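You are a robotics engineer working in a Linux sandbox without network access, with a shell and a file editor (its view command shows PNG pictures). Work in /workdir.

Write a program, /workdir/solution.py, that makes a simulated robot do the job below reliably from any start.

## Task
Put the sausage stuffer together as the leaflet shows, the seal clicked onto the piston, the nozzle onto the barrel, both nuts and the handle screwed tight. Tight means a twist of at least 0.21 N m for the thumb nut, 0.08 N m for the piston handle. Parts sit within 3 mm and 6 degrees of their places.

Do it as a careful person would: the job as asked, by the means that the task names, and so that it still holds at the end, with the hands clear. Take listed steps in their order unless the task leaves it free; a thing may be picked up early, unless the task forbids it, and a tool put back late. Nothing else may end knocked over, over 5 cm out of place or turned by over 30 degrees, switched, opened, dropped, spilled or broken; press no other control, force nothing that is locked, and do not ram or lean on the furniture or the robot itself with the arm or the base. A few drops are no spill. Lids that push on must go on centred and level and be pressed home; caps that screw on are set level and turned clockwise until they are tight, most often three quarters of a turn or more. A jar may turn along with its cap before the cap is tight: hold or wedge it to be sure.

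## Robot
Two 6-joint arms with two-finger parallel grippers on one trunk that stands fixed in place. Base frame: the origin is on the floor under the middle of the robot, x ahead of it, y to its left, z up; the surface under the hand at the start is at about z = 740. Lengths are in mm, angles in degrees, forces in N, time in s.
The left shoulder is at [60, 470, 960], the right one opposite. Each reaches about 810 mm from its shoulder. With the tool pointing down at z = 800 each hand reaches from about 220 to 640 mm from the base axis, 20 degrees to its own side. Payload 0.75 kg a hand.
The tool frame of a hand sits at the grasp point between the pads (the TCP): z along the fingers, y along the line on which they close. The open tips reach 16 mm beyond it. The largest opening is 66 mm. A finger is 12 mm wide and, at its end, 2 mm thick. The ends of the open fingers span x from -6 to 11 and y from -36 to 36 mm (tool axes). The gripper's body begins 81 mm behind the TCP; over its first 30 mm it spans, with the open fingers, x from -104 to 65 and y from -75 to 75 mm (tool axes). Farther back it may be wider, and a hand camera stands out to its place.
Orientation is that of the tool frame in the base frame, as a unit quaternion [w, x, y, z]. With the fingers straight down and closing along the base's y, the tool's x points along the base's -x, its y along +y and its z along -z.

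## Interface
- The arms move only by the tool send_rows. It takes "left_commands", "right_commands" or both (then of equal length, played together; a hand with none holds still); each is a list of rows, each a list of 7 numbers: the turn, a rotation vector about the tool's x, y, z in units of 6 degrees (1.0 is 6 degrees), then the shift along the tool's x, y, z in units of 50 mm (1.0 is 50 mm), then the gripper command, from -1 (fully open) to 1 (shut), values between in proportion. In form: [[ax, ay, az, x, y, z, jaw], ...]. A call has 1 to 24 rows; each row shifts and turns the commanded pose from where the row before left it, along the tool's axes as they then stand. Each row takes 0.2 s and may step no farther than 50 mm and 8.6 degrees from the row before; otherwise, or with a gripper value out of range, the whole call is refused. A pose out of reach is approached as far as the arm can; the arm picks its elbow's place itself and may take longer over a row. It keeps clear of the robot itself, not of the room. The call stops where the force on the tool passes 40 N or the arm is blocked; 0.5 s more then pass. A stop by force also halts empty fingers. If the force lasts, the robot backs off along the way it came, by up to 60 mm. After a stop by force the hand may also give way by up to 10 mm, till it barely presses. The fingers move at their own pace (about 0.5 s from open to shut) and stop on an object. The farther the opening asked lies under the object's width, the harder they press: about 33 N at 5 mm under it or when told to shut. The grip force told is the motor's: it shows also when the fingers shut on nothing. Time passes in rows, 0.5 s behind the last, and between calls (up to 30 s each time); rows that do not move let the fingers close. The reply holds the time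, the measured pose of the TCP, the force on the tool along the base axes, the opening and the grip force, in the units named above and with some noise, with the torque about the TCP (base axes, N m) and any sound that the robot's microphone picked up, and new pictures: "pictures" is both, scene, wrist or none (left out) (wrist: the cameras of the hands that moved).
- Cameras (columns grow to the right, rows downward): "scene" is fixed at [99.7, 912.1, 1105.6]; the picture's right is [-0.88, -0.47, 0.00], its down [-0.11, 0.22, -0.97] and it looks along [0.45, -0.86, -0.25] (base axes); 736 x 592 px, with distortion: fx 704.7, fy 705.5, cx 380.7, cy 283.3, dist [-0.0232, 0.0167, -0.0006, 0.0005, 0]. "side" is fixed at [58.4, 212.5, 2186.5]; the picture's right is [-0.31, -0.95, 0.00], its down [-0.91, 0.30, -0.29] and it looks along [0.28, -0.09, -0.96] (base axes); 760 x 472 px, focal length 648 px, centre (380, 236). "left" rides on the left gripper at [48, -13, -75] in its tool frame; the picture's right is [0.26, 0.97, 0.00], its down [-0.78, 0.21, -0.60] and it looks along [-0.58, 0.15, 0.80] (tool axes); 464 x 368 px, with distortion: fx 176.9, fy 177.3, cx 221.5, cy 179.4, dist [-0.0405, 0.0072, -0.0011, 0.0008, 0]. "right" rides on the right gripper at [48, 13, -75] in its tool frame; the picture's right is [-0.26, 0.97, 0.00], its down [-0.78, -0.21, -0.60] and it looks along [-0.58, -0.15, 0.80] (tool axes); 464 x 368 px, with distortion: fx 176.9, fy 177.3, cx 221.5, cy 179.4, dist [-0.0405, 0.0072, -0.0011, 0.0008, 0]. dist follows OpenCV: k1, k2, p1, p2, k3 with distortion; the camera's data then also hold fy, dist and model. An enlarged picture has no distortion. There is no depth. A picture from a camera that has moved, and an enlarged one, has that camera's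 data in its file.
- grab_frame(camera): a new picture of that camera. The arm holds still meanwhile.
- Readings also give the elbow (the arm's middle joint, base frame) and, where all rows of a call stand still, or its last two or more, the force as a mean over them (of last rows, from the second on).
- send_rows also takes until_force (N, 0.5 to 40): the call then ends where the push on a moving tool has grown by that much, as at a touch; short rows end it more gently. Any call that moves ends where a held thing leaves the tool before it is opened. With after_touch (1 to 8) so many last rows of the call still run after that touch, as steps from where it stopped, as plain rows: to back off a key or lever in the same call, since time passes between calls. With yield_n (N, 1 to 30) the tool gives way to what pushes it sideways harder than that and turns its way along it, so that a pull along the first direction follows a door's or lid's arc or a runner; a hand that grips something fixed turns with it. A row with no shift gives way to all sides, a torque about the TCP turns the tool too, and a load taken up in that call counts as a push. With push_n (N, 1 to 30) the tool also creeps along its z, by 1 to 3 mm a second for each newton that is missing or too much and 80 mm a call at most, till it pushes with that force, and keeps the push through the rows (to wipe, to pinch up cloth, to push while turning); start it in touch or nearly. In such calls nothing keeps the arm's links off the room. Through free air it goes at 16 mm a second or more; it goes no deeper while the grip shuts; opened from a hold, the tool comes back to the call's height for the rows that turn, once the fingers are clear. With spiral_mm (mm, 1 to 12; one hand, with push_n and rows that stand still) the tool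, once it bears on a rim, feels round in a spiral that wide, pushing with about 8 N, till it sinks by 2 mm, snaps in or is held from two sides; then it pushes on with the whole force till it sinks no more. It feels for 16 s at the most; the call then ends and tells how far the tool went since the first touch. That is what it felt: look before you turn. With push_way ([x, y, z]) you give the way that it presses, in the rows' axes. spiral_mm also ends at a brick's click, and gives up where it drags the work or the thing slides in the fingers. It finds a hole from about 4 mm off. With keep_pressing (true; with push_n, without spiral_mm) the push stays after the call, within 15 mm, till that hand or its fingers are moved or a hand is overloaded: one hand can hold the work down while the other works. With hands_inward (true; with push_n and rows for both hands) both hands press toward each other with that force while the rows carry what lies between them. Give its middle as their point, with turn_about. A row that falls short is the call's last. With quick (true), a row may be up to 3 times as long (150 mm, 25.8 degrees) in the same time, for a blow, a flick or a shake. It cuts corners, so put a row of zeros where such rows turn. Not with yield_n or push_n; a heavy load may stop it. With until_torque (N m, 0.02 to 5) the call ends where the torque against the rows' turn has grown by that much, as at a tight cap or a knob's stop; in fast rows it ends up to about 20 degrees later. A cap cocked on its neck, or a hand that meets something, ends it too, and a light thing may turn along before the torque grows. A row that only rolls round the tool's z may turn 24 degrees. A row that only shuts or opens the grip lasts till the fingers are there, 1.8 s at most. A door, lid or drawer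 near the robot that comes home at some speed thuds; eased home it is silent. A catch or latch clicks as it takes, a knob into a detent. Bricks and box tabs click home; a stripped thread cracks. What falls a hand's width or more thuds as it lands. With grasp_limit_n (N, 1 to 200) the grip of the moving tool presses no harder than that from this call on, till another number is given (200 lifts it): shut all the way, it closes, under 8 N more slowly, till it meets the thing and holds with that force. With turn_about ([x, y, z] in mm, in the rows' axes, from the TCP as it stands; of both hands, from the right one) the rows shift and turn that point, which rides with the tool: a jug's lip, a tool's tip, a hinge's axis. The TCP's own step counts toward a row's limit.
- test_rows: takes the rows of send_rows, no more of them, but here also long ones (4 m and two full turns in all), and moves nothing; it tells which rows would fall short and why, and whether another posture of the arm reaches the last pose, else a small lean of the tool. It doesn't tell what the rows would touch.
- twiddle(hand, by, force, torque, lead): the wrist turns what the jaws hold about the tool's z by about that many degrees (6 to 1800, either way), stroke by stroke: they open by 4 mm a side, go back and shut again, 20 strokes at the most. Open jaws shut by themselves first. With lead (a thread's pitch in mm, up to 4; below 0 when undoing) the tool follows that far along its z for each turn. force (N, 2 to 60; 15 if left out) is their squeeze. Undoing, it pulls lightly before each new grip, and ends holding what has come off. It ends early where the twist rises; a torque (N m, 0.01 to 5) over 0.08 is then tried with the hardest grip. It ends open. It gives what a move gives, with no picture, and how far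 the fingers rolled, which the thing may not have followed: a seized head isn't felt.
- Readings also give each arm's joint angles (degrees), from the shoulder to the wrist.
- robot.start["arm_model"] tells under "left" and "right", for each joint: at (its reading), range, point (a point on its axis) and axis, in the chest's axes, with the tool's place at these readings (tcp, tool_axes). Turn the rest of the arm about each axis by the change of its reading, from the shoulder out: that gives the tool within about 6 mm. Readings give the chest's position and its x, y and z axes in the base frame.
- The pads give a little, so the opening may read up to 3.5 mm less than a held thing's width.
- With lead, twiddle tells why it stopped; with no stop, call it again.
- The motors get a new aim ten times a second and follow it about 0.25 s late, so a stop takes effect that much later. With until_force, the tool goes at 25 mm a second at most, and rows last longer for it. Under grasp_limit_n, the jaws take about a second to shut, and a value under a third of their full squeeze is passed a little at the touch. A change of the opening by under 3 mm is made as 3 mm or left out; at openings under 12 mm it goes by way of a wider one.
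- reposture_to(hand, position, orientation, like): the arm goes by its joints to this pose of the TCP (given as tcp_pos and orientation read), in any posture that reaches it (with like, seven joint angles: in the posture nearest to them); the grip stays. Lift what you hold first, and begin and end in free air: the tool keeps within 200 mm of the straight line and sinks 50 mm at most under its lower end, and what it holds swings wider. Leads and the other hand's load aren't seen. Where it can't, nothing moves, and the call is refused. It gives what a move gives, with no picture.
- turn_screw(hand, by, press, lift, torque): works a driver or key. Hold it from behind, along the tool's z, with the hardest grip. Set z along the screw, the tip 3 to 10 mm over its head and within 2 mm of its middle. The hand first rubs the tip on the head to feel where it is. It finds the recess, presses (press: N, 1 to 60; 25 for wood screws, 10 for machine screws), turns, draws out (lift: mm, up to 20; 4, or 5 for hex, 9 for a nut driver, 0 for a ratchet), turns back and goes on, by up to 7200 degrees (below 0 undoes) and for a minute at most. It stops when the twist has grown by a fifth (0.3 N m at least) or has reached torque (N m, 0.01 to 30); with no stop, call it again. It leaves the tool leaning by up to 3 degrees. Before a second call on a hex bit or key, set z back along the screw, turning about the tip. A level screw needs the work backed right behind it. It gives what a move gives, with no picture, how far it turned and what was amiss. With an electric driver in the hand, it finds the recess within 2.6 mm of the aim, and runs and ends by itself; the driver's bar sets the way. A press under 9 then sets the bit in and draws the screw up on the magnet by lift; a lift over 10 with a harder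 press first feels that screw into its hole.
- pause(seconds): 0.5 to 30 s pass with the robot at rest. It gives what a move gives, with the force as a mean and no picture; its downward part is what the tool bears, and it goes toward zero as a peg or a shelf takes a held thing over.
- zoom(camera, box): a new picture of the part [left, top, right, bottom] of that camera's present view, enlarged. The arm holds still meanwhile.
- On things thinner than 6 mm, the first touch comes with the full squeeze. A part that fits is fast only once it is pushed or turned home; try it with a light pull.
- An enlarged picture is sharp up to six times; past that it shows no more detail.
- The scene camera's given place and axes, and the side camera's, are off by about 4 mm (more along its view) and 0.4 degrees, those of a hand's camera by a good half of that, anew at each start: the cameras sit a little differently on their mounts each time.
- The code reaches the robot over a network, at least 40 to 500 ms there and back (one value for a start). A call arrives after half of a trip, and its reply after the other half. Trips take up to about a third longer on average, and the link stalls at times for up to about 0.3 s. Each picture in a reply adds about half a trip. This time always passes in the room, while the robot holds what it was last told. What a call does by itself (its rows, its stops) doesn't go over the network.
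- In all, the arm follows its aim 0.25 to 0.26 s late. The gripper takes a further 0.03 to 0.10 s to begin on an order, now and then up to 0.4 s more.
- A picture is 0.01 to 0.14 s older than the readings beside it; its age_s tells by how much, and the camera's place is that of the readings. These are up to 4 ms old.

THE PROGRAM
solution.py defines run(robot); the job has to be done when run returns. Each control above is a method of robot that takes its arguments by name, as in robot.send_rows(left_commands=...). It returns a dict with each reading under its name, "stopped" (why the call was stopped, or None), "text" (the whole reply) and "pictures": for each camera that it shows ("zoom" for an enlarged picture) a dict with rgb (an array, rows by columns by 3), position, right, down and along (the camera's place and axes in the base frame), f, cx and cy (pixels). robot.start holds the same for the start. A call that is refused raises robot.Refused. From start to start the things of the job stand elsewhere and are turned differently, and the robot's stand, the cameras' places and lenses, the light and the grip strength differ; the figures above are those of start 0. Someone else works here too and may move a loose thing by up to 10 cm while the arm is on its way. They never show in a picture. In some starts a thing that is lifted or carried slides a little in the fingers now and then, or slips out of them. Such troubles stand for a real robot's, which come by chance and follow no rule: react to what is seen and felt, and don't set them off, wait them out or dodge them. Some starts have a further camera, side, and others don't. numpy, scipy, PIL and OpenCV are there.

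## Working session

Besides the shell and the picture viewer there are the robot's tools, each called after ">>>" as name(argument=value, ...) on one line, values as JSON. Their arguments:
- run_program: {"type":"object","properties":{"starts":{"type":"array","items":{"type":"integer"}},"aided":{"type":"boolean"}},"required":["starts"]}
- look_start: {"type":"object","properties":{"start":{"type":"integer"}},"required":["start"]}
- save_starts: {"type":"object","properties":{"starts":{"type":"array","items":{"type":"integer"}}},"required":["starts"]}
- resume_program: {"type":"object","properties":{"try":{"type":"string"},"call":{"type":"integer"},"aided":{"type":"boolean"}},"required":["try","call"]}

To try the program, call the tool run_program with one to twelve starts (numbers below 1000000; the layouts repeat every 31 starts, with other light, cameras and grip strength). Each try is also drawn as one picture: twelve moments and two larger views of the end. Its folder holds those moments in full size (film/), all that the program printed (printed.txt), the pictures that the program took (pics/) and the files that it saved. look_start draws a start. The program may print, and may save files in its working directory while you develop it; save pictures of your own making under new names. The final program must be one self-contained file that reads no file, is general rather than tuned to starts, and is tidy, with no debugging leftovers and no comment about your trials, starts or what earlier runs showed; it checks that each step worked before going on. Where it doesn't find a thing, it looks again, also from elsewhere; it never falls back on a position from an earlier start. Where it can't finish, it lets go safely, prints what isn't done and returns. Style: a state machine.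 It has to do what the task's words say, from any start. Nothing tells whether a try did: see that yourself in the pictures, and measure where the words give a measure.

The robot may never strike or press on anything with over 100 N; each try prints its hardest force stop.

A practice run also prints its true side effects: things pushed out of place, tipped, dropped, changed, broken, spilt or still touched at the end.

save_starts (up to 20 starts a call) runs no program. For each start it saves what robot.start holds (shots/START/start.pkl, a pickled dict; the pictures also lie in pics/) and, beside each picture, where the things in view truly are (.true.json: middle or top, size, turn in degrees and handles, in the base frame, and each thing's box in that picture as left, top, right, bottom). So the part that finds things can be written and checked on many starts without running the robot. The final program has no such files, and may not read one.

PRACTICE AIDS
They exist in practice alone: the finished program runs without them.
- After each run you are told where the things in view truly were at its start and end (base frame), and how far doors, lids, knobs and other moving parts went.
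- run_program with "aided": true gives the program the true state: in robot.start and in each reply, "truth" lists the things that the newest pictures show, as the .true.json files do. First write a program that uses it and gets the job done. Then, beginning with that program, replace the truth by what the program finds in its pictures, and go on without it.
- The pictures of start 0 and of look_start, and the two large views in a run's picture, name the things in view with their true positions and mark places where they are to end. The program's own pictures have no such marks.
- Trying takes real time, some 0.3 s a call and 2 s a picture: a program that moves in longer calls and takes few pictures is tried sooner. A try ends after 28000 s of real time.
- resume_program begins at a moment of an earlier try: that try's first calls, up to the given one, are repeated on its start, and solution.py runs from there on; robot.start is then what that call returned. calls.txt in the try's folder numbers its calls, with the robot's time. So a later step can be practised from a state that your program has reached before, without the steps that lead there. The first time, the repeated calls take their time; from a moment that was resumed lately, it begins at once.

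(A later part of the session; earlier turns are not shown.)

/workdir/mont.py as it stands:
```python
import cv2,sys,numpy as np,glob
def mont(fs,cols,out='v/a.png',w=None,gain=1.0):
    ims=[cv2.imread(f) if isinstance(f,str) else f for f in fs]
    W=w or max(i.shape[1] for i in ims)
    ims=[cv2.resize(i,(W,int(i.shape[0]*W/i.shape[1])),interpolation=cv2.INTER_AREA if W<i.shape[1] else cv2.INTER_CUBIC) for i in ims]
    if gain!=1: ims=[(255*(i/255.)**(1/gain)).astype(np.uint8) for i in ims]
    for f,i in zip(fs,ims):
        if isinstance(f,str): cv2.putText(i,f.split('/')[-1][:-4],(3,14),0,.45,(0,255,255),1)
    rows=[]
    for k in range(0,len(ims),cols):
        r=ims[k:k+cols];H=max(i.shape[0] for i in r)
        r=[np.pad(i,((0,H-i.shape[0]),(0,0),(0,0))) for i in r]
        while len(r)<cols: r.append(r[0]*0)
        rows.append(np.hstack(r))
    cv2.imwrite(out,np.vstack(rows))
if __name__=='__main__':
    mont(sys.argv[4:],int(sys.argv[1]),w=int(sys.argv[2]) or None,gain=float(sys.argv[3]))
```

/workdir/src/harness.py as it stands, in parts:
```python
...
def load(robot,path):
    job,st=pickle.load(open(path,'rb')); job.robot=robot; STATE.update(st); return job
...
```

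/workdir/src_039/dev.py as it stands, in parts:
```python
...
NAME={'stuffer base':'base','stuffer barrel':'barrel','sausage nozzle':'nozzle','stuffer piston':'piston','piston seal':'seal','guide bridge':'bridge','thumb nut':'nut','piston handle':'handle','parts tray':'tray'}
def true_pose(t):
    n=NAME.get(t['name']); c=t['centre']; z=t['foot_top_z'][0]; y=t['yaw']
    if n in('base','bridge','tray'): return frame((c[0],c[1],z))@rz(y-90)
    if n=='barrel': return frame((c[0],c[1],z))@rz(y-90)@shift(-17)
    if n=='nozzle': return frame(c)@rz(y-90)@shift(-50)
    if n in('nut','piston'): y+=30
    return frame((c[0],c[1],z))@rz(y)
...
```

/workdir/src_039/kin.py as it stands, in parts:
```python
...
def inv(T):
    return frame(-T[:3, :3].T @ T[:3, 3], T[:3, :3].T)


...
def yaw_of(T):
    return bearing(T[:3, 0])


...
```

```bash
cd /workdir && cat src/arm.py src/drag.py
```

```text
from drag import *

# ------------------------------------------------------------- arm control

JOINT_GRAIN = np.array([0.03, 0.04, 0.05, 0.1, 0.08, 0.15])
STIFFNESS = np.array([84.0, 260.0, 185.0, 56.0, 80.0, 20.0])
HOME = {hand: tool_frame((310, 420 * side, 1070), 180 - 12 * side) for hand, side in SIDE.items()}


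class Trouble(Exception):
    """A step did not go as planned."""


class NoWay(Trouble):
    """A move is out of reach or not clear."""

    def __init__(self, why, *dead_ends):
        super().__init__(why)
        self.dead_ends = dead_ends


class Dropped(Trouble):
    """What a hand held has left it."""


def friction(q):
    """How far each aim has to lead its joint before it slides; the shoulder's grows with the reach."""
    reach = 306 * math.sin(math.radians(q[1] + 11)) + 300 * math.sin(math.radians(q[1] + q[2]))
    return np.array([0.3, 0.16 + 0.00105 * reach, 0.36, 0.1, 0.12, 0.22])


def read_pose(reply, hand):
    w, x, y, z = reply[hand + "_orientation"]
    return frame(reply[hand + "_tcp_pos"], Rotation.from_quat([x, y, z, w]).as_matrix())


class Arm:
    """One arm. Each joint sticks until its aim leads it by `sag`, give or take its friction (degrees)."""

    def __init__(self, rig, hand):
        self.rig, self.world, self.hand = rig, rig.world, hand
        start = rig.robot.start
        self.aim = read_pose(start, hand)
        self.camera_offset = start["pictures"][hand]["position"] - (self.aim @ CAMERA_MOUNT[hand])[:3, 3]
        self.sag = np.zeros(6)
        self.note(start)
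        self.width, self.holding, self.held_width = WIDEST, None, 0.0

    def note(self, reply):
        hand = self.hand
        angles = np.delete(reply[hand + "_joint angles"], 2)
        exact = inverse(hand, read_pose(reply, hand), angles)
        self.q = angles if exact is None or abs(exact - angles).max() > 1 else exact
        self.force = np.array(reply.get(hand + "_mean force", reply[hand + "_contact_force"]))
        self.torque = np.array(reply[hand + "_ft_torque"])
        self.opening = self.world.openings[hand] = reply[hand + "_opening"]
        self.world.move_joints(hand, self.q)

    def note_picture(self, picture):
        q = inverse(self.hand, frame(-self.camera_offset) @ picture.stated @ inv(CAMERA_MOUNT[self.hand]), self.q)
        if q is not None:
            self.world.move_joints(self.hand, q)

    @property
    def pose(self):
        return self.world.tool(self.hand, self.q)

    @property
    def load(self):
        return self.world.group(self.hand)

    @property
    def is_free(self):
        return not self.holding and self.world.screwing != self.hand

    @property
    def lag(self):
        aimed = inverse(self.hand, self.aim, self.q)
        return self.sag if aimed is None else wrap(aimed - self.q)

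    def lead(self, q, force, torque=(0, 0, 0)):
        """How far the aims have to lead the joints for the tool to exert a force (N) and a torque (N m)."""
        J = jacobian(self.hand, q)
        return np.degrees(np.degrees(J[:3].T) @ force / 1000 + J[3:].T @ torque) / STIFFNESS

    def lose_aim(self):
        self.aim = forward(self.hand, self.q + self.sag - self.lead(self.q, self.force, self.torque))

    def rows(self, aims):
        """Rows that lead the aim through the given poses, none of them too long."""
        rows = []
        for goal in aims:
            start, (distance, angle) = self.aim, gap(self.aim, goal)
            rolling = distance < 0.01 and start[:3, 2] @ goal[:3, 2] > 1 - 1e-9
            count = int(max(distance / 48, angle / (23.9 if rolling else 8.3))) + 1
            for k in range(count):
                aim = blend(start, goal, (k + 1) / count)
                step = np.round(untwist(inv(self.aim) @ aim), 5)
                step[:5] *= not rolling
                rows.append([*(step[3:] / 6), *(step[:3] / 50), 1 - 2 * self.width / WIDEST])
                self.aim = self.aim @ twist(step)
        return [[float(x) for x in row] for row in rows]

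    def play(self, aims, **options):
        """Send the aim through poses (as the motors read them). Returns whether all were played."""
        rows = self.rows(aims)
        for k in range(0, len(rows), 24):
            reply = self.rig.call("send_rows", **{self.hand + "_commands": rows[k:k + 24]}, **options)
            halted = reply["stopped"] or "out of reach" in reply["text"]
            if "pose is now the measured one" in reply["text"]:
                self.aim = read_pose(reply, self.hand)
            elif halted or "push_n" in options:
                self.lose_aim()
            if self.holding and ("left the tool" in str(reply["stopped"]) or self.opening < self.held_width / 2 - 1):
                name, self.holding = self.holding, None
                self.world.forget(name)
                raise Dropped(f"the {name} slipped out of the {self.hand} hand")
            if halted:
                return False
        return True

    def follow(self, path, forces=None, rest=1, **options):
        """Lead the joints along a path, each aimed beyond its friction in the way that it has to go.
        `forces` are what the tool is to exert at each of its points."""
        before, reached, pulled, aims = self.q, self.q, np.zeros(6), []
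        travel = abs(np.array(path) - before).max(0)
        for k, q in enumerate(path):
            moving = abs(q - reached) > JOINT_GRAIN
            pulled = np.where(moving, np.sign(q - reached), pulled)
            reached = np.where(moving, q, reached)
            lead = self.sag + pulled * friction(q) + (0 if forces is None else self.lead(q, forces[k]))
            aims.append(forward(self.hand, reached + lead))
        done = self.play(aims + aims[-1:] * rest, **options)
        if done and forces is None:
            error = self.lag - self.sag
            sliding = (pulled != 0) & ((travel > 0.8) | ((self.q - before) * pulled > 0.05) | (error * pulled > friction(q)))
            error -= np.where(sliding, pulled * friction(q), np.clip(error, -friction(q), friction(q)))
            self.sag += (0.9 if travel.max() > 4 else 0.5) * error
        return done

    def solve(self, T, near=None):
        q = self.world.solve(self.hand, T, self.q if near is None else near)
        if q is None or (q < JOINT_LOW).any() or (q > JOINT_HIGH).any():
            raise NoWay(f"the {self.hand} arm can't reach", (self.hand, T))
        return q

    def line(self, goal, step, start=None):
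        """The joint path that takes the fingers straight to a pose."""
        start, path = self.pose if start is None else start, [self.q]
        distance, angle = gap(start, goal)
        count = int(max(distance / step, angle / min(7, step / 2.5))) + 1
        for k in range(count):
            path.append(self.solve(blend(start, goal, (k + 1) / count), path[-1]))
        return path[1:]

    def claim(self, path):
        """Have the other arm, if it is free, get out of the way of a path. Returns the path."""
        room, other = Room(self.world, self.hand, things=False), self.rig.arms[OTHER[self.hand]]
        if other.is_free and min(room.clearance(q, self.opening, self.load) for q in path) < 3:
            other.make_way()
        return path

    def glide(self, goal, step=12, **options):
        path = self.claim(self.line(goal, step))
        if len(path) > 1:
            path.insert(-1, 0.25 * path[-2] + 0.75 * path[-1])
        return self.follow(path, **options)

    def settle(self, goal, tolerance=0.6, point=(0, 0, 0), loose=(0, 0, 0), tries=7):
        """Bring a point of the hand to its place within the tolerance (mm); twice that along `loose`."""
        for k in range(tries):
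            error = apply(goal, point) - apply(self.pose, point)
            axes = rz(bearing(goal[:3, 3] - shoulder(self.hand)))[:3, :3]
            judged = (error - 0.6 * (error @ loose) * np.array(loose)) @ axes
            if gap(self.pose, goal)[1] > 0.5 + 0.4 * tolerance:
                self.glide(goal)
            elif np.linalg.norm(judged) > tolerance * (1 + 0.6 * k / tries):
                self.glide(frame(axes @ np.where(abs(judged) > tolerance / 2, error @ axes, 0)) @ self.pose)
            else:
                break

    def push(self, goal, force=(0, 0, 0), step=4, rest=2, **options):
        """Go straight towards a pose that lies in touch with something, and press on by a force there."""
        path = self.claim(self.line(goal, step))
        ramp = np.linspace(0, 1, int(np.linalg.norm(force) / 2.5) + 2)[1:]
        forces = [np.zeros(3)] * (len(path) - 1) + [share * np.array(force) for share in ramp]
        return self.follow(path + path[-1:] * (len(ramp) - 1), forces, rest, **options)

    def travel(self, goal, opening=None):
        """Go to a pose of the fingers by a way that is clear."""
        room, near = Room(self.world, self.hand), self.world.postures(self.hand, goal)
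        self.width = self.width if opening is None else opening
        q = self.solve(goal, None if np.isnan(near).any() else near)
        for _ in range(3):
            path = route(room, self.q, q, max(self.width, self.opening), self.load)
            if path is None:
                break
            path = [self.q] + path
            if self.follow([0.6 * path[0] + 0.4 * path[1], *path[1:-1], 0.3 * path[-2] + 0.7 * path[-1], path[-1]]):
                return
            if self.rig.reply["stopped"]:
                raise Trouble(f"the {self.hand} arm was stopped on its way: {self.rig.reply['stopped']}")
        raise NoWay(f"no clear way for the {self.hand} arm", (self.hand, goal))

    @property
    def is_parked(self):
        return gap(self.pose, HOME[self.hand])[0] < 60

    def make_way(self):
        """Try to park. Returns whether the arm has moved there."""
        if self.is_parked or self.world.screwing == self.hand:
            return False
        try:
            self.travel(HOME[self.hand])
        except NoWay:
            return False
        return True

    def jaws(self, width, **options):
        self.width = float(np.clip(width, 0, WIDEST))
        self.play([self.aim], **options)

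    def grip(self, force):
        self.jaws(0, grasp_limit_n=force)
        self.jaws(0)

    def roll(self, angle, step=23.0, **options):
        """Turn the last joint alone: clockwise, seen from behind the fingers."""
        count = int(abs(angle) / step) + 1
        return self.play([self.aim @ rz(angle * (k + 1) / count) for k in range(count)], **options)
from plan import *

# ------------------------------------------------------- placing the base

Drag = namedtuple("Drag", "move post blockers")
DRAG_COST, DRAG_STEP, DRAG_STEPS, UNREACHABLE = 4.0, 15.0, 12, 1000.0
PIVOT_ARM = 160.0   # drawn sideways by a post, the base turns about a point this far from that post
BASE_RIM = np.concatenate([oblong(62.5, 100, 19.5, 3), *[[(x, y), (-x, -y)] for x, y in
                           ((62.5, 0), (62.5, 40), (62.5, -40), (0, 100))]]) @ [1, 1j]


class Chart:
    """Distances to the things in a room, at one height, for points given as complex numbers."""

    def __init__(self, room, height, only=None, ignore=()):
        x, y = np.meshgrid(np.arange(0, 800, 5.0), np.arange(-500, 500, 5.0), indexing="ij")
        ignore = [*ignore, *[name for name in room.names if only is not None and name not in only]]
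        self.grid = room.gaps(np.c_[x.ravel(), y.ravel(), np.full(x.size, height)], ignore).reshape(x.shape)

    def __call__(self, z):
        i, j = np.rint(z.real / 5).astype(int), np.rint(z.imag / 5).astype(int) + 100
        return self.grid[np.clip(i, 0, len(self.grid) - 1), np.clip(j, 0, self.grid.shape[1] - 1)]


def level_pose(middle, facing):
    return shift(middle.real, middle.imag, TABLE) @ rz(np.degrees(np.angle(facing)))


def dragged(middle, facing, post, step):
    """The base's middle and facing (complex) after a post at `post` along its y was moved by a small step."""
    moved = middle + 1j * post * facing + step
    facing = facing * np.exp(-1j * np.sign(post) * (step / facing).real / PIVOT_ARM)
    return moved - 1j * post * facing, facing


class Siting:
    """Finds where the base should stand for the arms to reach all of it, and how to drag it there."""

    def __init__(self, world):
        self.world, self.planner = world, Planner(world)
        self.todo = [name for name in LOOSE_PARTS if not is_mounted(world, name)]
        room, B = self.planner.rooms["left"], world.pose("base")
        self.start = complex(*B[:2, 3]), complex(*B[:2, 0])
        fixed = ["table", *[name for name, _ in world.group("base")]]
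        self.small = [name for name in self.todo if kind_of(name) in ("nut", "handle")]
        self.walls = Chart(room, TABLE + 9, ignore=fixed + self.small)
        self.walls.grid = np.minimum(self.walls.grid, np.arange(0, 800, 5.0)[:, None] - work_area(world)[0][0] + 15)
        self.movable = {name: Chart(room, TABLE + 9, only=[name]) for name in self.small}
        self.headroom = Chart(room, TABLE + CUP_FLOOR + OUTLET_Z, ignore=fixed + ["barrel", "nozzle"])
        self.takers = {name: [hand for hand in SIDE if self.planner.take(name, GRASPS[kind_of(name)], [hand])]
                       for name in self.small}

    def rim(self, chart, middle, facing):
        return chart(middle[..., None] + facing[..., None] * BASE_RIM).min(-1)

    def overhead(self, hand, z, height):
        """The strain of an upright tool over points."""
        T = np.tile(np.eye(4), (len(z), 1, 1))
        outward = z - complex(*shoulder(hand)[:2])
        T[:, 0, 3], T[:, 2, 3] = abs(outward), height
        return strain(self.world.postures(hand, frame(shoulder(hand) * [1, 1, 0]) @ rz(-45 * SIDE[hand]) @ T
                                          @ tool_frame((0, 0, 0), 180)))

    def screw_cost(self, name, z, height):
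        return np.min([self.overhead(hand, z, height) + RELAY_COST * (hand not in self.takers[name])
                       for hand in SIDE], 0)

    def rough_cost(self, middle, facing):
        """About how hard the rest of the job would be with the base there."""
        cost = sum((np.maximum(abs(middle - complex(*shoulder(hand)[:2])) - 640, 0) / 35) ** 2 for hand in SIDE)
        if "handle" in self.todo:
            cost += self.screw_cost("handle", middle, TABLE + 250)
        nuts = [nut for nut in NUTS if nut in self.todo]
        cost += np.min([sum((self.screw_cost(nut, middle + 1j * y * facing, TABLE + 210) for nut, y in zip(nuts, posts)),
                            np.zeros(len(middle))) for posts in ((POST_Y, -POST_Y), (-POST_Y, POST_Y))], 0)
        if "nozzle" in self.todo:
            line = middle[:, None] + facing[:, None] * np.array([80, 105, 130, 160, 190])
            cost += (np.maximum(28 - (self.headroom(line) + [0, 0, -4, 4, 6]).min(1), 0) / 3.5) ** 2
            cost += (np.maximum(abs(line[:, 2] - complex(*shoulder("left")[:2])) - 620, 0) / 35) ** 2
        return cost

    def candidates(self):
        """Ways of up to three drags: rough cost, end pose, and the first drag's post, step and length."""
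        middle, facing = (np.array([z]) for z in self.start)
        least = min(7.0, self.rim(self.walls, middle, facing)[0] - 1)
        spent, first, hit = np.zeros(1), np.zeros((1, 3), complex), np.zeros((1, len(self.small)), bool)
        found = [(self.rough_cost(middle, facing), spent, middle, facing, first)]
        posts, steps = (a.ravel() for a in np.meshgrid([POST_Y, -POST_Y], DRAG_STEP * np.exp(np.arange(24) * 1j * np.pi / 12)))
        for depth in range(3):
            k, j = np.divmod(np.arange(len(middle) * len(posts)), len(posts))
            m, f, h, reached = middle[k], facing[k], hit[k], []
            for n in range(1, DRAG_STEPS + 1):
                m, f = dragged(m, f, posts[j], steps[j])
                arms = np.min([abs(m + 1j * posts[j] * f - complex(*shoulder(hand)[:2])) for hand in SIDE], 0)
                ok = (self.rim(self.walls, m, f) > least) & (arms < 700)
                m, f, k, j, h = m[ok], f[ok], k[ok], j[ok], h[ok]
                for i, name in enumerate(self.small):
                    h[:, i] |= self.rim(self.movable[name], m, f) < 12
                cost = spent[k] + DRAG_COST + n * 0.12 + RELAY_COST * (h.sum(1) - hit[k].sum(1))
                how = first[k] if depth else np.c_[posts[j], steps[j], np.full(len(j), n)]
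                reached.append((cost, m, f, how, h.copy()))
            spent, middle, facing, first, hit = (np.concatenate(column) for column in zip(*reached))
            order = np.argsort(spent)
            cells = np.rint(np.c_[middle.real / 10, middle.imag / 10, np.angle(facing) / 0.17]) @ [1, 1e3, 1e6]
            keep = order[np.unique(cells[order], return_index=True)[1]]
            cost = spent[keep] + self.rough_cost(middle[keep], facing[keep])
            found.append((cost, spent[keep], middle[keep], facing[keep], first[keep]))
            keep = keep[np.argsort(np.minimum(cost, spent[keep] + 25) + RANDOM.uniform(0, 12, len(keep)))[:400]]
            spent, middle, facing, first, hit = spent[keep], middle[keep], facing[keep], first[keep], hit[keep]
        return [np.concatenate(column) for column in zip(*found)]

    def true_cost(self, B, limit):
        """The cost of fitting all the rest with the base at B; endless if it is over the limit."""
        world, total = self.world.imagine("base", B), 0.0
        for name in self.todo:
            joint, seat = JOINTS[kind_of(name)], free_seats(world, name)[0]
            if name != "seal":
                moves = Planner(world).moves(name, 3 if name in self.small or rank(world.pose(name)) else 0)
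                total += sum(move.cost for move in moves) if moves else UNREACHABLE
                if total > limit:
                    return np.inf
                if moves:
                    seat = inv(world.pose(joint.target)) @ moves[-1].way[-1]
            world = world.imagine(name, seat, joint.target)
        return total

    def drag(self, post, step, count):
        """A drag with its hand and grasp and the small parts that lie in its way, or None."""
        track = [self.start]
        for _ in range(count):
            track.append(dragged(*track[-1], post, step))
        middle, facing = np.array(track[1:]).T
        blockers = [name for name in self.small if self.rim(self.movable[name], middle, facing).min() < 12]
        world = self.world
        for name in blockers:
            world = world.imagine(name, shift(z=-1000))
        way = [level_pose(*pose) for pose in track[1:]]
        aim = shift(step.real * 4, step.imag * 4) @ way[-1]
        grasps = [g._replace(cost=RANDOM.uniform(0, 1)) for g in post_grasps(post)
                  if apply(aim @ g.pose, GRIPPER_CORNERS)[:, 0].min() > 195]
        move = Planner(world).choose("base", [way], grasps, TRAYS)
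        return move and Drag(move, post, blockers)

    def plan(self):
        """The base's best place and the first drag towards it (None if it is there)."""
        rough, spent, middle, facing, first = self.candidates()
        best, tried, drags = (np.inf, None, None), [], {}
        for k in [0, *np.argsort(rough)[:4000]]:
            if len(tried) > (8 if best[0] < UNREACHABLE else 40) or spent[k] > best[0]:
                break
            if not np.isfinite(rough[k]) or any(abs(middle[k] - m) + 90 * abs(facing[k] - f) < 35 for m, f in tried):
                continue
            how = first[k][0].real, first[k][1], int(first[k][2].real)
            if k and how not in drags:
                drags[how] = self.drag(*how) if len(drags) < 60 else None
            if not k or drags[how]:
                tried.append((middle[k], facing[k]))
                cost = spent[k] + (drags[how].move.cost / 2 if k else 0)
                cost += self.true_cost(level_pose(middle[k], facing[k]), best[0] - cost)
                if cost < best[0]:
                    best = cost, level_pose(middle[k], facing[k]), drags.get(how)
        return best
```

```bash
cd /workdir && grep -n 'tray\|COMPARE\|nozzle' runs/040_start21/log.txt | head -40 | cut -c1-220; python3 - <<'E'
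import sys,pickle
sys.path.insert(0,'src')
from dev import *
from job import *
L=pickle.load(open('layouts.pkl','rb'))
for k in range(31):
    tr=[t for n,v in L[k].items() if NAME.get(n)=='tray' for t in v if t['centre'][0]<560]
    tl=max(tr,key=lambda t:t['centre'][1]); trr=min(tr,key=lambda t:t['centre'][1])
    Tl=true_pose(tl); Tr=true_pose(trr)
    N=true_pose([t for n,v in L[k].items() if NAME.get(n)=='nozzle' for t in v][0])
    B=true_pose([t for n,v in L[k].items() if NAME.get(n)=='base' for t in v][0])
    Ba=true_pose([t for n,v in L[k].items() if NAME.get(n)=='barrel' for t in v][0])
    r=inv(Tl)@N
    print(k,np.round(Tl[:2,3]),round(yaw_of(Tl),1),np.round(Tr[:2,3]),round(yaw_of(Tr),1),'noz',np.round(r[:3,3],1),round(yaw_of(r),1),'barrel',np.round((inv(Tl)@Ba)[:3,3],1),round(yaw_of(inv(Tl)@Ba),1),'base',np.round(B[:2,3]),round(yaw_of(B)))
E
```

```text
10:  pic 6 sweep left left tray f=232 step 19.5 0.1s: 1.92 (376 219); 0.96 (376 151); 0.49 (443 185)
11:  pic 7 try left left tray tilt0 level f=350 score 0.63 n823 s0.9 (378.9 217.4 741.9 | yaw 177.1 tilt 0.4)
12:  pic 8 try left left tray tilt0 level f=368 score 0.45 n856 s4.5 (363.5 193.8 748.0 | yaw 87.1 tilt 0.6)
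22:  pic 14 sweep right nozzle f=250 step 4.4 1.0s: 0.82 (341 146); 0.76 (242 72); 0.69 (238 150)
23:  pic 15 sweep right nozzle f=1055 step 4.1 0.1s: 1.54 (343 148); 1.36 (242 174); 0.29 (352 219)
24:  pic 16 try right nozzle tilt6 level f=1055 score 0.61 n204 s1.4 (335.3 160.8 745.7 | yaw 166.5 tilt 5.7)
25:  pic 17 try right nozzle tilt6 lean f=1055 score 0.88 n197 s2.7 (337.0 168.3 737.3 | yaw 178.4 tilt 7.7)
26:  pic 18 try right nozzle tilt0 level f=1055 score 0.93 n210 s1.5 (341.7 140.4 766.6 | yaw 173.9 tilt 3.1)
27:  pic 19 try right nozzle tilt0 lean f=1055 score 0.90 n199 s1.7 (337.8 161.6 744.6 | yaw 178.4 tilt 8.0)
28:  pic 20 try right nozzle tilt6 level f=1055 score 0.90 n208 s3.6 (341.8 139.5 767.6 | yaw 172.4 tilt 1.5)
29:  pic 21 try right nozzle tilt6 lean f=1055 score 0.87 n194 s3.2 (335.5 181.4 723.2 | yaw 178.4 tilt 7.8)
30:  pic 22 try right nozzle tilt6 level f=1055 score 0.37 n167 s1.4 (240.2 166.9 758.7 | yaw -7.9 tilt 4.6)
31:  pic 23 try right nozzle tilt6 lean f=1055 score 0.46 n165 s1.7 (239.4 163.1 763.5 | yaw -3.9 tilt 9.6)
32:  pic 24 try right nozzle tilt0 level f=1055 score 0.89 n198 s3.2 (337.7 162.7 743.3 | yaw 178.1 tilt 7.3)
33:  pic 25 try right nozzle tilt0 lean f=1055 score 0.89 n198 s2.0 (337.6 163.3 742.8 | yaw 178.4 tilt 7.7)
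34:  pic 26 try right nozzle tilt0 level f=1055 score 0.32 n169 s1.2 (239.7 161.9 760.6 | yaw -9.6 tilt 0.4)
35:  pic 27 try right nozzle tilt0 lean f=1055 score 0.46 n166 s2.0 (240.3 151.0 772.4 | yaw -1.7 tilt 7.4)
48:  pic 38 sweep right right tray f=243 step 18.3 0.1s: 1.77 (394 -429); 1.04 (427 -514); 0.57 (361 -514)
49:  pic 39 try right right tray tilt0 level f=427 score 0.88 n912 s1.6 (381.1 -433.4 738.3 | yaw -180.0 tilt 0.4)
107:TROUBLE NOZZLE OutOfReach("the nozzle can't be brought to its place") call 101
108:   at run > go > fit_nozzle > bring > fetch
109: SHUN the nozzle can't be brought to its place [] run > go > fit_nozzle > bring > fetch call 101
114:TROUBLE NOZZLE OutOfReach("the nozzle can't be brought to its place") call 101
115:   at run > go > fit_nozzle > bring > fetch
116: SHUN the nozzle can't be brought to its place [] run > go > fit_nozzle > bring > fetch call 101
120:  pic 80 left f=691: nozzle 1.06 n105 s1.0 w8 -2.3 0.1 1.4 0.1 0.1 0.1
127: RECOVERED NOZZLE nozzle(342.1 146.7 764.2 | yaw 177.7 tilt 0.1)
130:TROUBLE NOZZLE OutOfReach("the nozzle can't be brought to its place") call 113
131:   at run > go > fit_nozzle > bring > fetch
132: SHUN the nozzle can't be brought to its place [] run > go > fit_nozzle > bring > fetch call 113
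137:TROUBLE NOZZLE OutOfReach("the nozzle can't be brought to its place") call 113
138:   at run > go > fit_nozzle > bring > fetch
139: SHUN the nozzle can't be brought to its place [] run > go > fit_nozzle > bring > fetch call 113
143:  pic 88 left f=704: nozzle 1.08 n107 s0.8 w1 0.1 -0.2 0.6 0.0 -0.0 0.0
150: RECOVERED NOZZLE nozzle(342.1 146.6 764.2 | yaw 177.7 tilt 0.1)
153:TROUBLE NOZZLE OutOfReach("the nozzle can't be brought to its place") call 123
154:   at run > go > fit_nozzle > bring > fetch
155: SHUN the nozzle can't be brought to its place [] run > go > fit_nozzle > bring > fetch call 123
160:TROUBLE NOZZLE OutOfReach("the nozzle can't be brought to its place") call 123
161:   at run > go > fit_nozzle > bring > fetch
0 [471. 343.] 176.0 [ 424. -331.] -177.0 noz [ 7.9 75.2 24. ] -0.0 barrel [-80.  -59.5   4. ] -0.0 base [444.  -3.] 11
1 [426. 310.] 178.0 [ 442. -340.] -168.0 noz [ 8.4 75.1 24. ] 0.0 barrel [-79.9 -60.2   4. ] 0.0 base [452.  14.] 23
2 [338. 308.] 179.0 [ 319. -389.] -180.0 noz [ 8.7 75.  24. ] -0.0 barrel [-81.  -59.1   4. ] -0.0 base [434. -30.] -168
3 [471. 140.] 176.0 [ 427. -522.] 176.0 noz [ 9.  74.3 24. ] -0.0 barrel [-80.  -59.5   4. ] -0.0 base [ 501. -191.] -170
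4 [434. 333.] 172.0 [ 441. -322.] 179.0 noz [ 8.2 74.8 24. ] 0.0 barrel [-80.2 -60.4   4. ] 0.0 base [515.  10.] -180
5 [438. 329.] -178.0 [ 449. -313.] 175.0 noz [ 7.7 75.  24. ] -0.0 barrel [-80.1 -59.8   4. ] -0.0 base [507.  -9.] -165
6 [328. 185.] 174.0 [ 338. -438.] 173.0 noz [ 7.5 74.4 24. ] -0.0 barrel [-80.1 -59.9   4. ] -0.0 base [414. -97.] 100
7 [448. 316.] 178.0 [ 427. -315.] -180.0 noz [ 7.4 75.  24. ] 0.0 barrel [-80.9 -60.3   4. ] 0.0 base [440.  -4.] -21
8 [470. 298.] -179.0 [ 449. -397.] 166.0 noz [ 8.3 75.  24. ] 0.0 barrel [-80.1 -59.9   4. ] 0.0 base [524. -51.] 157
9 [403. 369.] 175.0 [ 391. -268.] -179.0 noz [ 8.7 74.4 24. ] -0.0 barrel [-81.  -59.8   4. ] -0.0 base [447.  64.] -140
10 [426. 399.] 179.0 [ 373. -301.] 176.0 noz [ 7.7 75.  24. ] -0.0 barrel [-81.  -60.1   4. ] -0.0 base [379.  87.] -76
11 [393. 403.] -177.0 [ 386. -306.] -177.0 noz [ 8.  74.1 24. ] 0.0 barrel [-80.2 -59.8   4. ] 0.0 base [391.  51.] 49
12 [389. 398.] 171.0 [ 399. -274.] -180.0 noz [ 7.8 76.  24. ] 0.0 barrel [-79.5 -59.5   4. ] 0.0 base [420.  57.] 80
13 [456. 224.] -171.0 [ 445. -412.] -180.0 noz [ 8.4 74.8 24. ] 0.0 barrel [-81.1 -59.7   4. ] 0.0 base [459. -98.] 178
14 [409. 289.] 179.0 [ 385. -367.] -171.0 noz [ 7.7 75.  24. ] -0.0 barrel [-80.  -60.1   4. ] -0.0 base [437. -32.] 159
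15 [454. 312.] -179.0 [ 423. -350.] -176.0 noz [ 8.3 75.  24. ] 0.0 barrel [-80.1 -59.9   4. ] 0.0 base [519.  16.] 7
16 [505. 363.] 178.0 [ 474. -287.] 178.0 noz [ 8.5 74.1 24. ] 0.0 barrel [-79.9 -60.2   4. ] 0.0 base [518.  74.] 20
17 [372. 334.] 178.0 [ 338. -316.] -174.0 noz [ 8.4 75.1 24. ] 0.0 barrel [-79.9 -60.2   4. ] 0.0 base [425.  28.] -28
18 [440. 422.] 173.0 [ 449. -225.] -177.0 noz [ 7.2 75.5 24. ] 0.0 barrel [-80.1 -60.1   4. ] 0.0 base [486. 154.] 84
19 [423. 409.] -179.0 [ 439. -227.] -171.0 noz [ 7.3 74.  24. ] 0.0 barrel [-81.1 -59.9   4. ] 0.0 base [456. 110.] -88
20 [394. 411.] 166.0 [ 412. -276.] -179.0 noz [ 7.8 74.2 24. ] 0.0 barrel [-80.1 -61.1   4. ] 0.0 base [514.  10.] 160
21 [355. 220.] 177.0 [ 371. -430.] -180.0 noz [ 8.1 75.1 24. ] -0.0 barrel [-79.9 -60.4   4. ] -0.0 base [ 399. -129.] 70
22 [336. 416.] 171.0 [ 343. -254.] -179.0 noz [ 8. 75. 24.] 0.0 barrel [-80.4 -59.7   4. ] 0.0 base [409. 128.] -119
23 [442. 331.] 168.0 [ 436. -288.] -178.0 noz [ 8.7 74.8 24. ] 0.0 barrel [-80.  -59.4   4. ] 0.0 base [438.  17.] 47
24 [368. 359.] 178.0 [ 340. -338.] -178.0 noz [ 8.5 74.1 24. ] 0.0 barrel [-79.9 -60.2   4. ] 0.0 base [362.  10.] -142
25 [356. 208.] -177.0 [ 345. -412.] -180.0 noz [ 8.  75.1 24. ] 0.0 barrel [-81.2 -58.7   4. ] 0.0 base [364. -71.] 97
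26 [393. 235.] -176.0 [ 386. -441.] 176.0 noz [ 8.4 75.1 24. ] 0.0 barrel [-80.3 -59.7   4. ] 0.0 base [ 460. -103.] -143
27 [347. 166.] 178.0 [ 332. -447.] -175.0 noz [ 7.4 75.  24. ] 0.0 barrel [-79.9 -60.2   4. ] 0.0 base [ 396. -147.] -123
28 [444. 453.] 176.0 [ 466. -228.] -176.0 noz [ 7.9 75.2 24. ] -0.0 barrel [-79.9 -60.5   4. ] -0.0 base [430.  83.] 66
29 [495. 112.] -180.0 [ 498. -493.] -172.0 noz [ 8. 75. 24.] 0.0 barrel [-80. -60.   4.] 0.0 base [ 510. -179.] 11
30 [408. 507.] -172.0 [ 395. -201.] 174.0 noz [ 8.  74.7 24. ] 0.0 barrel [-80.9 -59.7   4. ] 0.0 base [441. 105.] -88
```

```bash
cd /workdir && ./m.sh runs/040_start21 3 600 5 6 7 8 9 10 && cat m.sh
```

```text
#!/bin/bash
# m.sh rundir cols width pic...
d=$1; c=$2; w=$3; shift 3; fs=""
for n in "$@"; do fs="$fs $(printf "%s/ov/%03d.jpg" $d $n)"; done
python3 /workdir/mont.py $c $w 1 $fs
```

View /workdir/v/a.png

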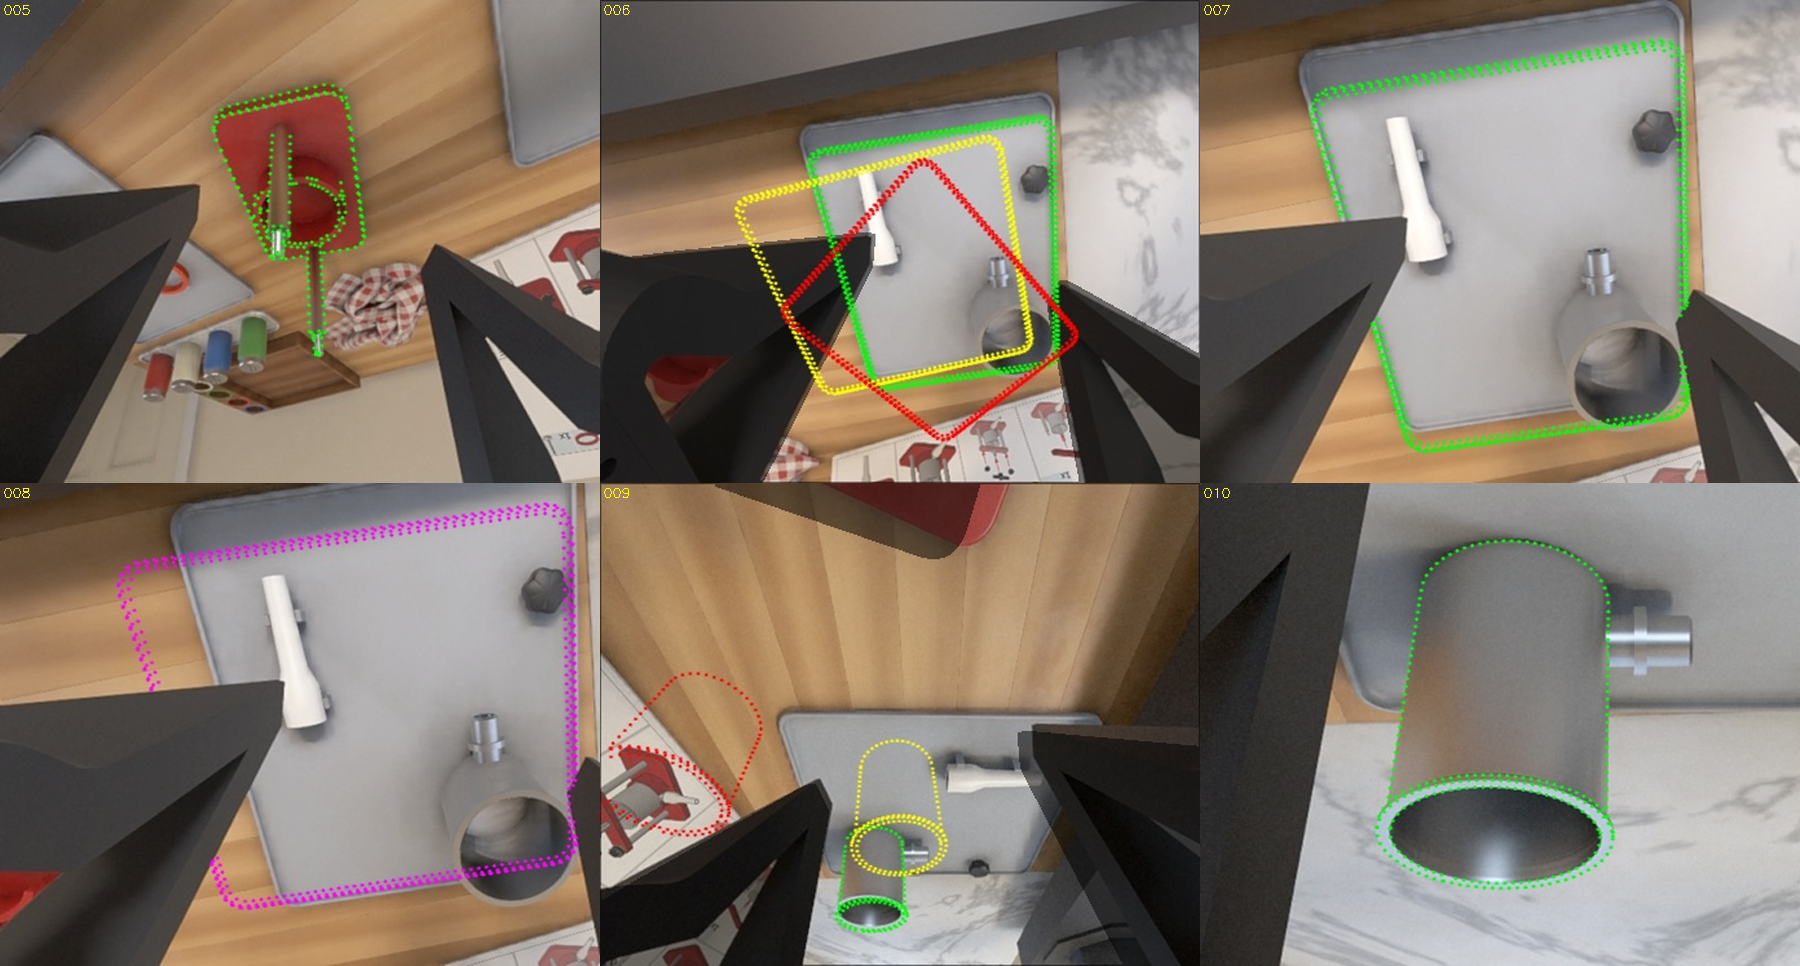

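```bash
cd /workdir && grep -n 'bridge' runs/040_start20/log.txt | head -40 | cut -c1-220; cat src/see.py
```

```text
89:  pic 83 sweep right bridge f=274 step 8.1 0.1s: 1.39 (590 -259); 1.36 (400 -275); 1.17 (590 -308)
90:  pic 84 try right bridge tilt0 level f=1008 score 0.46 n317 s1.7 (603.6 -261.0 739.6 | yaw 0.7 tilt 0.0)
91:  pic 85 try right bridge tilt0 lean f=1008 score 0.77 n309 s4.9 (579.7 -259.6 745.8 | yaw 10.1 tilt 30.7)
224:TROUBLE BRIDGE OutOfReach("the bridge can't be brought to its place") call 265
225:   at run > go > fit_bridge > bring > fetch
226: SHUN the bridge can't be brought to its place [] run > go > fit_bridge > bring > fetch call 265
231:TROUBLE BRIDGE OutOfReach("the bridge can't be brought to its place") call 265
232:   at run > go > fit_bridge > bring > fetch
233: SHUN the bridge can't be brought to its place [] run > go > fit_bridge > bring > fetch call 265
237:  pic 167 scene f=4422: bridge* 0.49 n300 s1.9 w6 -3.3 1.4 2.2 -0.0 0.1 -3.0
238:  pic 168 right f=725: bridge* 0.64 n235 s1.6 w18 2.0 -0.4 4.3 1.4 -0.5 -2.6
242: RECOVERED BRIDGE bridge(582.1 -257.3 748.1 | yaw 4.1 tilt 30.3)
245:TROUBLE BRIDGE OutOfReach("the bridge can't be brought to its place") call 276
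246:   at run > go > fit_bridge > bring > fetch
247: SHUN the bridge can't be brought to its place [] run > go > fit_bridge > bring > fetch call 276
252:TROUBLE BRIDGE OutOfReach("the bridge can't be brought to its place") call 276
253:   at run > go > fit_bridge > bring > fetch
254: SHUN the bridge can't be brought to its place [] run > go > fit_bridge > bring > fetch call 276
258:  pic 173 scene f=4443: bridge* REJECT 0.52 n306 s1.9 w8 -5.7 3.6 -2.3 -1.1 0.0 1.6
259:  pic 174 right f=732: bridge* 0.65 n238 s1.2 w3 -2.0 0.7 1.4 0.0 -0.2 -0.0
263: RECOVERED BRIDGE bridge(581.8 -257.0 748.3 | yaw 4.0 tilt 30.2)
266:TROUBLE BRIDGE OutOfReach("the bridge can't be brought to its place") call 287
267:   at run > go > fit_bridge > bring > fetch
268: SHUN the bridge can't be brought to its place [] run > go > fit_bridge > bring > fetch call 287
273:TROUBLE BRIDGE OutOfReach("the bridge can't be brought to its place") call 287
274:   at run > go > fit_bridge > bring > fetch
275: SHUN the bridge can't be brought to its place [] run > go > fit_bridge > bring > fetch call 287
279:  pic 179 scene f=4443: bridge* REJECT 0.52 n305 s0.8 w23 -5.0 -2.0 -2.2 -1.0 0.1 1.8
280:  pic 180 right f=726: bridge 0.65 n238 s1.3 w3 -2.1 -0.2 1.7 0.0 -0.2 -0.1
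284: RECOVERED BRIDGE bridge(581.7 -257.2 748.4 | yaw 4.0 tilt 30.0)
287:TROUBLE BRIDGE OutOfReach("the bridge can't be brought to its place") call 298
288:   at run > go > fit_bridge > bring > fetch
289: SHUN the bridge can't be brought to its place [] run > go > fit_bridge > bring > fetch call 298
from parts import *

# ------------------------------------------------------------ edge fitting

RANDOM = np.random.default_rng(0)
EDGE_NOISE = 0.05


def camera_frame(data):
    axes = np.array([data["right"], data["down"], data["along"]], float).T
    return frame(data["position"], Rotation.from_matrix(axes).as_matrix())


def smooth(image, sigma):
    return cv2.GaussianBlur(image, (0, 0), sigma)


class Lens:
    """A camera without distortion."""

    def __init__(self, f, centre, size):
        self.f, self.centre, self.size = float(f), np.array(centre, float), np.array(size)

    def pixel(self, points):
        return self.centre + self.f * points[..., :2] / np.maximum(points[..., 2:], 1e-3)

    def ray(self, pixels):
        xy = (np.asarray(pixels, float) - self.centre) / self.f
        return np.concatenate([xy, np.ones_like(xy[..., :1])], -1)


class Picture(Lens):
    """An enlarged (and so undistorted) picture."""

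    def __init__(self, data):
        self.rgb = np.asarray(data["rgb"])[:, :, :3]
        super().__init__(data["f"], (data["cx"], data["cy"]), self.rgb.shape[1::-1])
        self.stated = camera_frame(data)
        self.tones = smooth(np.sqrt(self.rgb.astype(np.float32) + 8), 0.7)
        self.fields = {}

    def sample(self, uv):
        uv = uv.astype(np.float32)
        return cv2.remap(self.tones, uv[..., 0], uv[..., 1], cv2.INTER_LINEAR, borderMode=cv2.BORDER_REPLICATE)

    def without(self, screens):
        """A copy with no edges where the given meshes are."""
        mask = np.zeros(self.tones.shape[:2], np.uint8)
        for mesh, T in screens:
            corners = apply(T, mesh.triangles)
            for triangle in np.clip(self.pixel(corners[(corners[..., 2] > 8).all(1)]), -9000, 9000):
                cv2.fillConvexPoly(mask, triangle.round().astype(np.int32), 1)
        other = copy.copy(self)
        other.fields = {0: self.field(0) * (cv2.dilate(mask, np.ones((5, 5), np.uint8)) == 0)}
        return other

    def field(self, level):
        """Three complex edge maps, blurred by 2**level: any edge (at twice its angle), redness, lightness."""
        if level not in self.fields:
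            if level == 0:
                tones = smooth(self.tones, 0.7)
                g = (cv2.Sobel(tones, cv2.CV_32F, 1, 0) + 1j * cv2.Sobel(tones, cv2.CV_32F, 0, 1)) / 8
                red, light = g[..., 0] - g[..., 1], g.mean(2)
                maps = [(g ** 2).mean(2) / (1.3 * smooth((abs(g) ** 2).mean(2), 1.3) + 0.06 ** 2),
                        red / np.sqrt(1.3 * smooth(abs(red) ** 2, 1.3) + 0.25 ** 2),
                        light / np.sqrt(1.3 * smooth(abs(light) ** 2, 1.3) + 0.25 ** 2)]
            else:
                sigma = 1.2 * math.sqrt(3) * 2 ** (level - 1)
                maps = [2 * (smooth(m.real, sigma) + 1j * smooth(m.imag, sigma)) for m in self.field(level - 1)]
            maps = np.array(maps, np.complex64)
            maps[:, [0, -1]] = maps[:, :, [0, -1]] = 0
            self.fields[level] = maps
        return self.fields[level]


class Outline:
    """The visible edge points of a group of meshes at the pose T before the camera, `beyond` or more off its axis."""

    def __init__(self, picture, group, T, screens=(), spacing=4.0, margin=-3, beyond=0):
        self.picture = picture
        found = []
        for mesh, local in group:
            points, tangents, outward, colours, contour = mesh.outline(inv(T @ local)[:3, 3], spacing / picture.f)
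            R = local[:3, :3].T
            found.append((apply(local, points), tangents @ R, outward @ R, colours, contour))
        points, tangents, outward, colours, contour = (np.concatenate(c) for c in zip(*found))
        lifted = apply(T, points + 0.5 * outward)
        uv = picture.pixel(lifted)
        keep = (lifted[:, 2] > 15) & (uv > -margin).all(1) & (uv < picture.size - 1 + margin).all(1)
        for mesh, at in [(m, T @ local) for m, local in group] + list(screens):
            back = inv(at)
            keep[keep] = ~mesh.hides(back[:3, 3], apply(back, lifted[keep]))
        keep &= np.linalg.norm(points[:, :2], axis=1) >= beyond
        self.points, self.tangents, self.outward = points[keep], tangents[keep], outward[keep]
        self.colours, self.contour = colours[keep], contour[keep]

    def __len__(self):
        return len(self.points)

    def project(self, T):
        """Pixels, outward normals, and the shift along them for a twist of the group."""
        X = apply(T, self.points)
        f, uv = self.picture.f, self.picture.pixel(X)
        xy, depth = X[:, :2] / X[:, 2:], X[:, 2:]
        along, out = (v[:, :2] - xy * v[:, 2:] for v in (self.tangents @ T[:3, :3].T, self.outward @ T[:3, :3].T))
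        normals = unit(along[:, ::-1] * [1, -1] + 1e-12)
        normals *= np.where(np.einsum("ij,ij->i", normals, out) < 0, -1, 1)[:, None]
        g = (np.c_[normals, -np.einsum("ij,ij->i", normals, xy)] * f / depth) @ T[:3, :3]
        return uv, normals, np.c_[g, np.radians(cross(self.points, g))]

    def scores(self, T, poses, level):
        """How well the picture's edges agree with the outline at each of many poses near T."""
        normals = self.project(T)[1] @ [1, 1j]
        signed = np.flatnonzero(self.contour & (self.colours != STEEL))
        index = np.r_[np.arange(len(self)), signed]
        layer = np.r_[np.zeros(len(self), int), np.where(self.colours[signed] == RED, 1, 2)]
        weight = np.r_[normals ** 2, np.where(self.colours[signed] == BLACK, 1, -1) * normals[signed]]
        X = poses[:, :3].astype(np.float32) @ np.r_[self.points[index].T, [np.ones(len(index))]].astype(np.float32)
        scale = np.float32(self.picture.f) / np.maximum(X[:, 2], 10)
        (width, height), centre = self.picture.size, (self.picture.centre + 0.5).astype(np.float32)
        u = np.clip(X[:, 0] * scale + centre[0], 0, width - 1).astype(np.int32)
        v = np.clip(X[:, 1] * scale + centre[1], 0, height - 1).astype(np.int32)
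        seen = self.picture.field(level).ravel()[(layer * height + v) * width + u]
        return (seen @ weight.conj().astype(np.complex64)).real / max(len(index), 1)

    def match(self, T, sigma):
        """For each point the offset of the likeliest edge of the right kind, its weight, and the Jacobian."""
        uv, normals, J = self.project(T)
        reach = np.ceil(2.5 * sigma + 1)
        offsets = np.arange(-reach - 0.5, reach + 0.6, 0.5)
        line = uv[:, None] + offsets[:, None] * normals[:, None]
        side = normals[:, None, ::-1] * [1.2, -1.2]
        tones = sum(self.picture.sample(line + k * side) for k in (-1, 0, 1)) / 3
        slope = tones[:, 2:] - tones[:, :-2]
        strength = np.sqrt((slope ** 2).mean(2))
        light, redness = slope.mean(2), slope[..., 0] - slope[..., 1]
        for colour, fits in ((RED, redness < 0), (BLACK, light > 0), (WHITE, light < 0)):
            mine = (self.contour & (self.colours == colour))[:, None]
            strength = np.where(mine & ~fits, 0.3 * strength, strength)
        offsets, mid, before, after = offsets[2:-2], strength[:, 1:-1], strength[:, :-2], strength[:, 2:]
        clear = np.clip(mid - EDGE_NOISE, 0, None)
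        score = clear / (clear + 0.25) * np.exp(-0.5 * (offsets / (sigma + 0.5)) ** 2)
        k = np.argmax(score * ((mid >= before) & (mid > after)), 1)
        i = np.arange(len(k))
        m, b, a, c = mid[i, k], before[i, k], after[i, k], clear[i, k]
        offset = offsets[k] + 0.25 * np.clip((a - b) / np.maximum(2 * m - a - b, 1e-6), -1, 1)
        return offset, (c / (c + 0.12)) * ((m >= b) & (m > a)), J


def twists(d):
    poses = np.tile(np.eye(4), (len(d), 1, 1))
    poses[:, :3, :3] = Rotation.from_rotvec(d[:, 3:], degrees=True).as_matrix()
    poses[:, :3, 3] = d[:, :3]
    return poses


def search(picture, group, T0, covariance, screens=()):
    """The pose within the given uncertainty at which the outline agrees best with the picture."""
    outline = Outline(picture, group, T0, screens, spacing=4.0)
    if len(outline) > 200:
        outline = Outline(picture, group, T0, screens, spacing=len(outline) / 45)
    if len(outline) < 12:
        return T0
    J = outline.project(T0)[2]
    prior, pixels = np.linalg.inv(covariance), J.T @ J / len(J)
    spread = math.sqrt(np.trace(pixels @ covariance))
    if spread < 0.8:
        return T0
    d = RANDOM.multivariate_normal(np.zeros(6), 1.7 * covariance, int(np.clip(300 * spread, 500, 4000)))
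    top = int(np.clip(np.log2(spread / 2), 0, 3))
    for level in [*range(top, 0, -1), min(top, 1), 0, 0]:
        score = outline.scores(T0, T0 @ twists(d), level) - 0.004 * np.einsum("ij,jk,ik->i", d, prior, d)
        best = d[np.argsort(-score)[:30]]
        jitter = np.linalg.inv(pixels / (0.7 * 2 ** level) ** 2 + 4 * prior)
        d = np.r_[best, np.repeat(best, 16, 0) + RANDOM.multivariate_normal(np.zeros(6), jitter, 16 * len(best))]
    return T0 @ twist(best[0])


class Fit:
    """The pose before the camera that fits a group of meshes to a picture's edges, given a prior."""

    def __init__(self, picture, group, T0, covariance, screens=()):
        prior, T = np.linalg.inv(covariance), search(picture, group, T0, covariance, screens)
        self.information, self.gradient = np.zeros((6, 6)), np.zeros(6)
        self.score, self.count, self.spread = 0.0, 0, 0.0
        for step, sigma in enumerate((1.5, 1.2, 1.0, 0.7, 0.5, 0.5)):
            if step % 3 == 0:
                outline = Outline(picture, group, T, screens)
            if len(outline) < 12:
                break
            offset, weight, J = outline.match(T, sigma)
            known, d = untwist(inv(T0) @ T), np.zeros(6)
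            for _ in range(4):
                w = weight / (1 + ((offset - J @ d) / (1.2 * sigma)) ** 2) ** 2 / (2.5 * sigma) ** 2
                H, g = J.T @ (w[:, None] * J), J.T @ (w * offset)
                d = np.linalg.solve(H + prior, g - prior @ known)
            T = T @ twist(d)
            self.information, self.gradient = H, g - H @ d
        else:
            self.score, self.count = float(outline.scores(T, T[None], 0)[0]), len(outline)
            self.spread = math.sqrt(np.trace(J.T @ J @ covariance) / len(J))
        self.pose = T
        known = untwist(inv(T0) @ T)
        self.surprise = math.sqrt(known @ prior @ known)

    @property
    def convincing(self):
        """The wider the search was (`spread`, in pixels), the better the edges have to agree."""
        return (self.count >= 20 and self.surprise < 6 and self.score > 0.4 + 0.01 * min(self.spread, 15)
                and self.score * math.sqrt(self.count) > 2 + 1.2 * math.log1p(self.spread))
```

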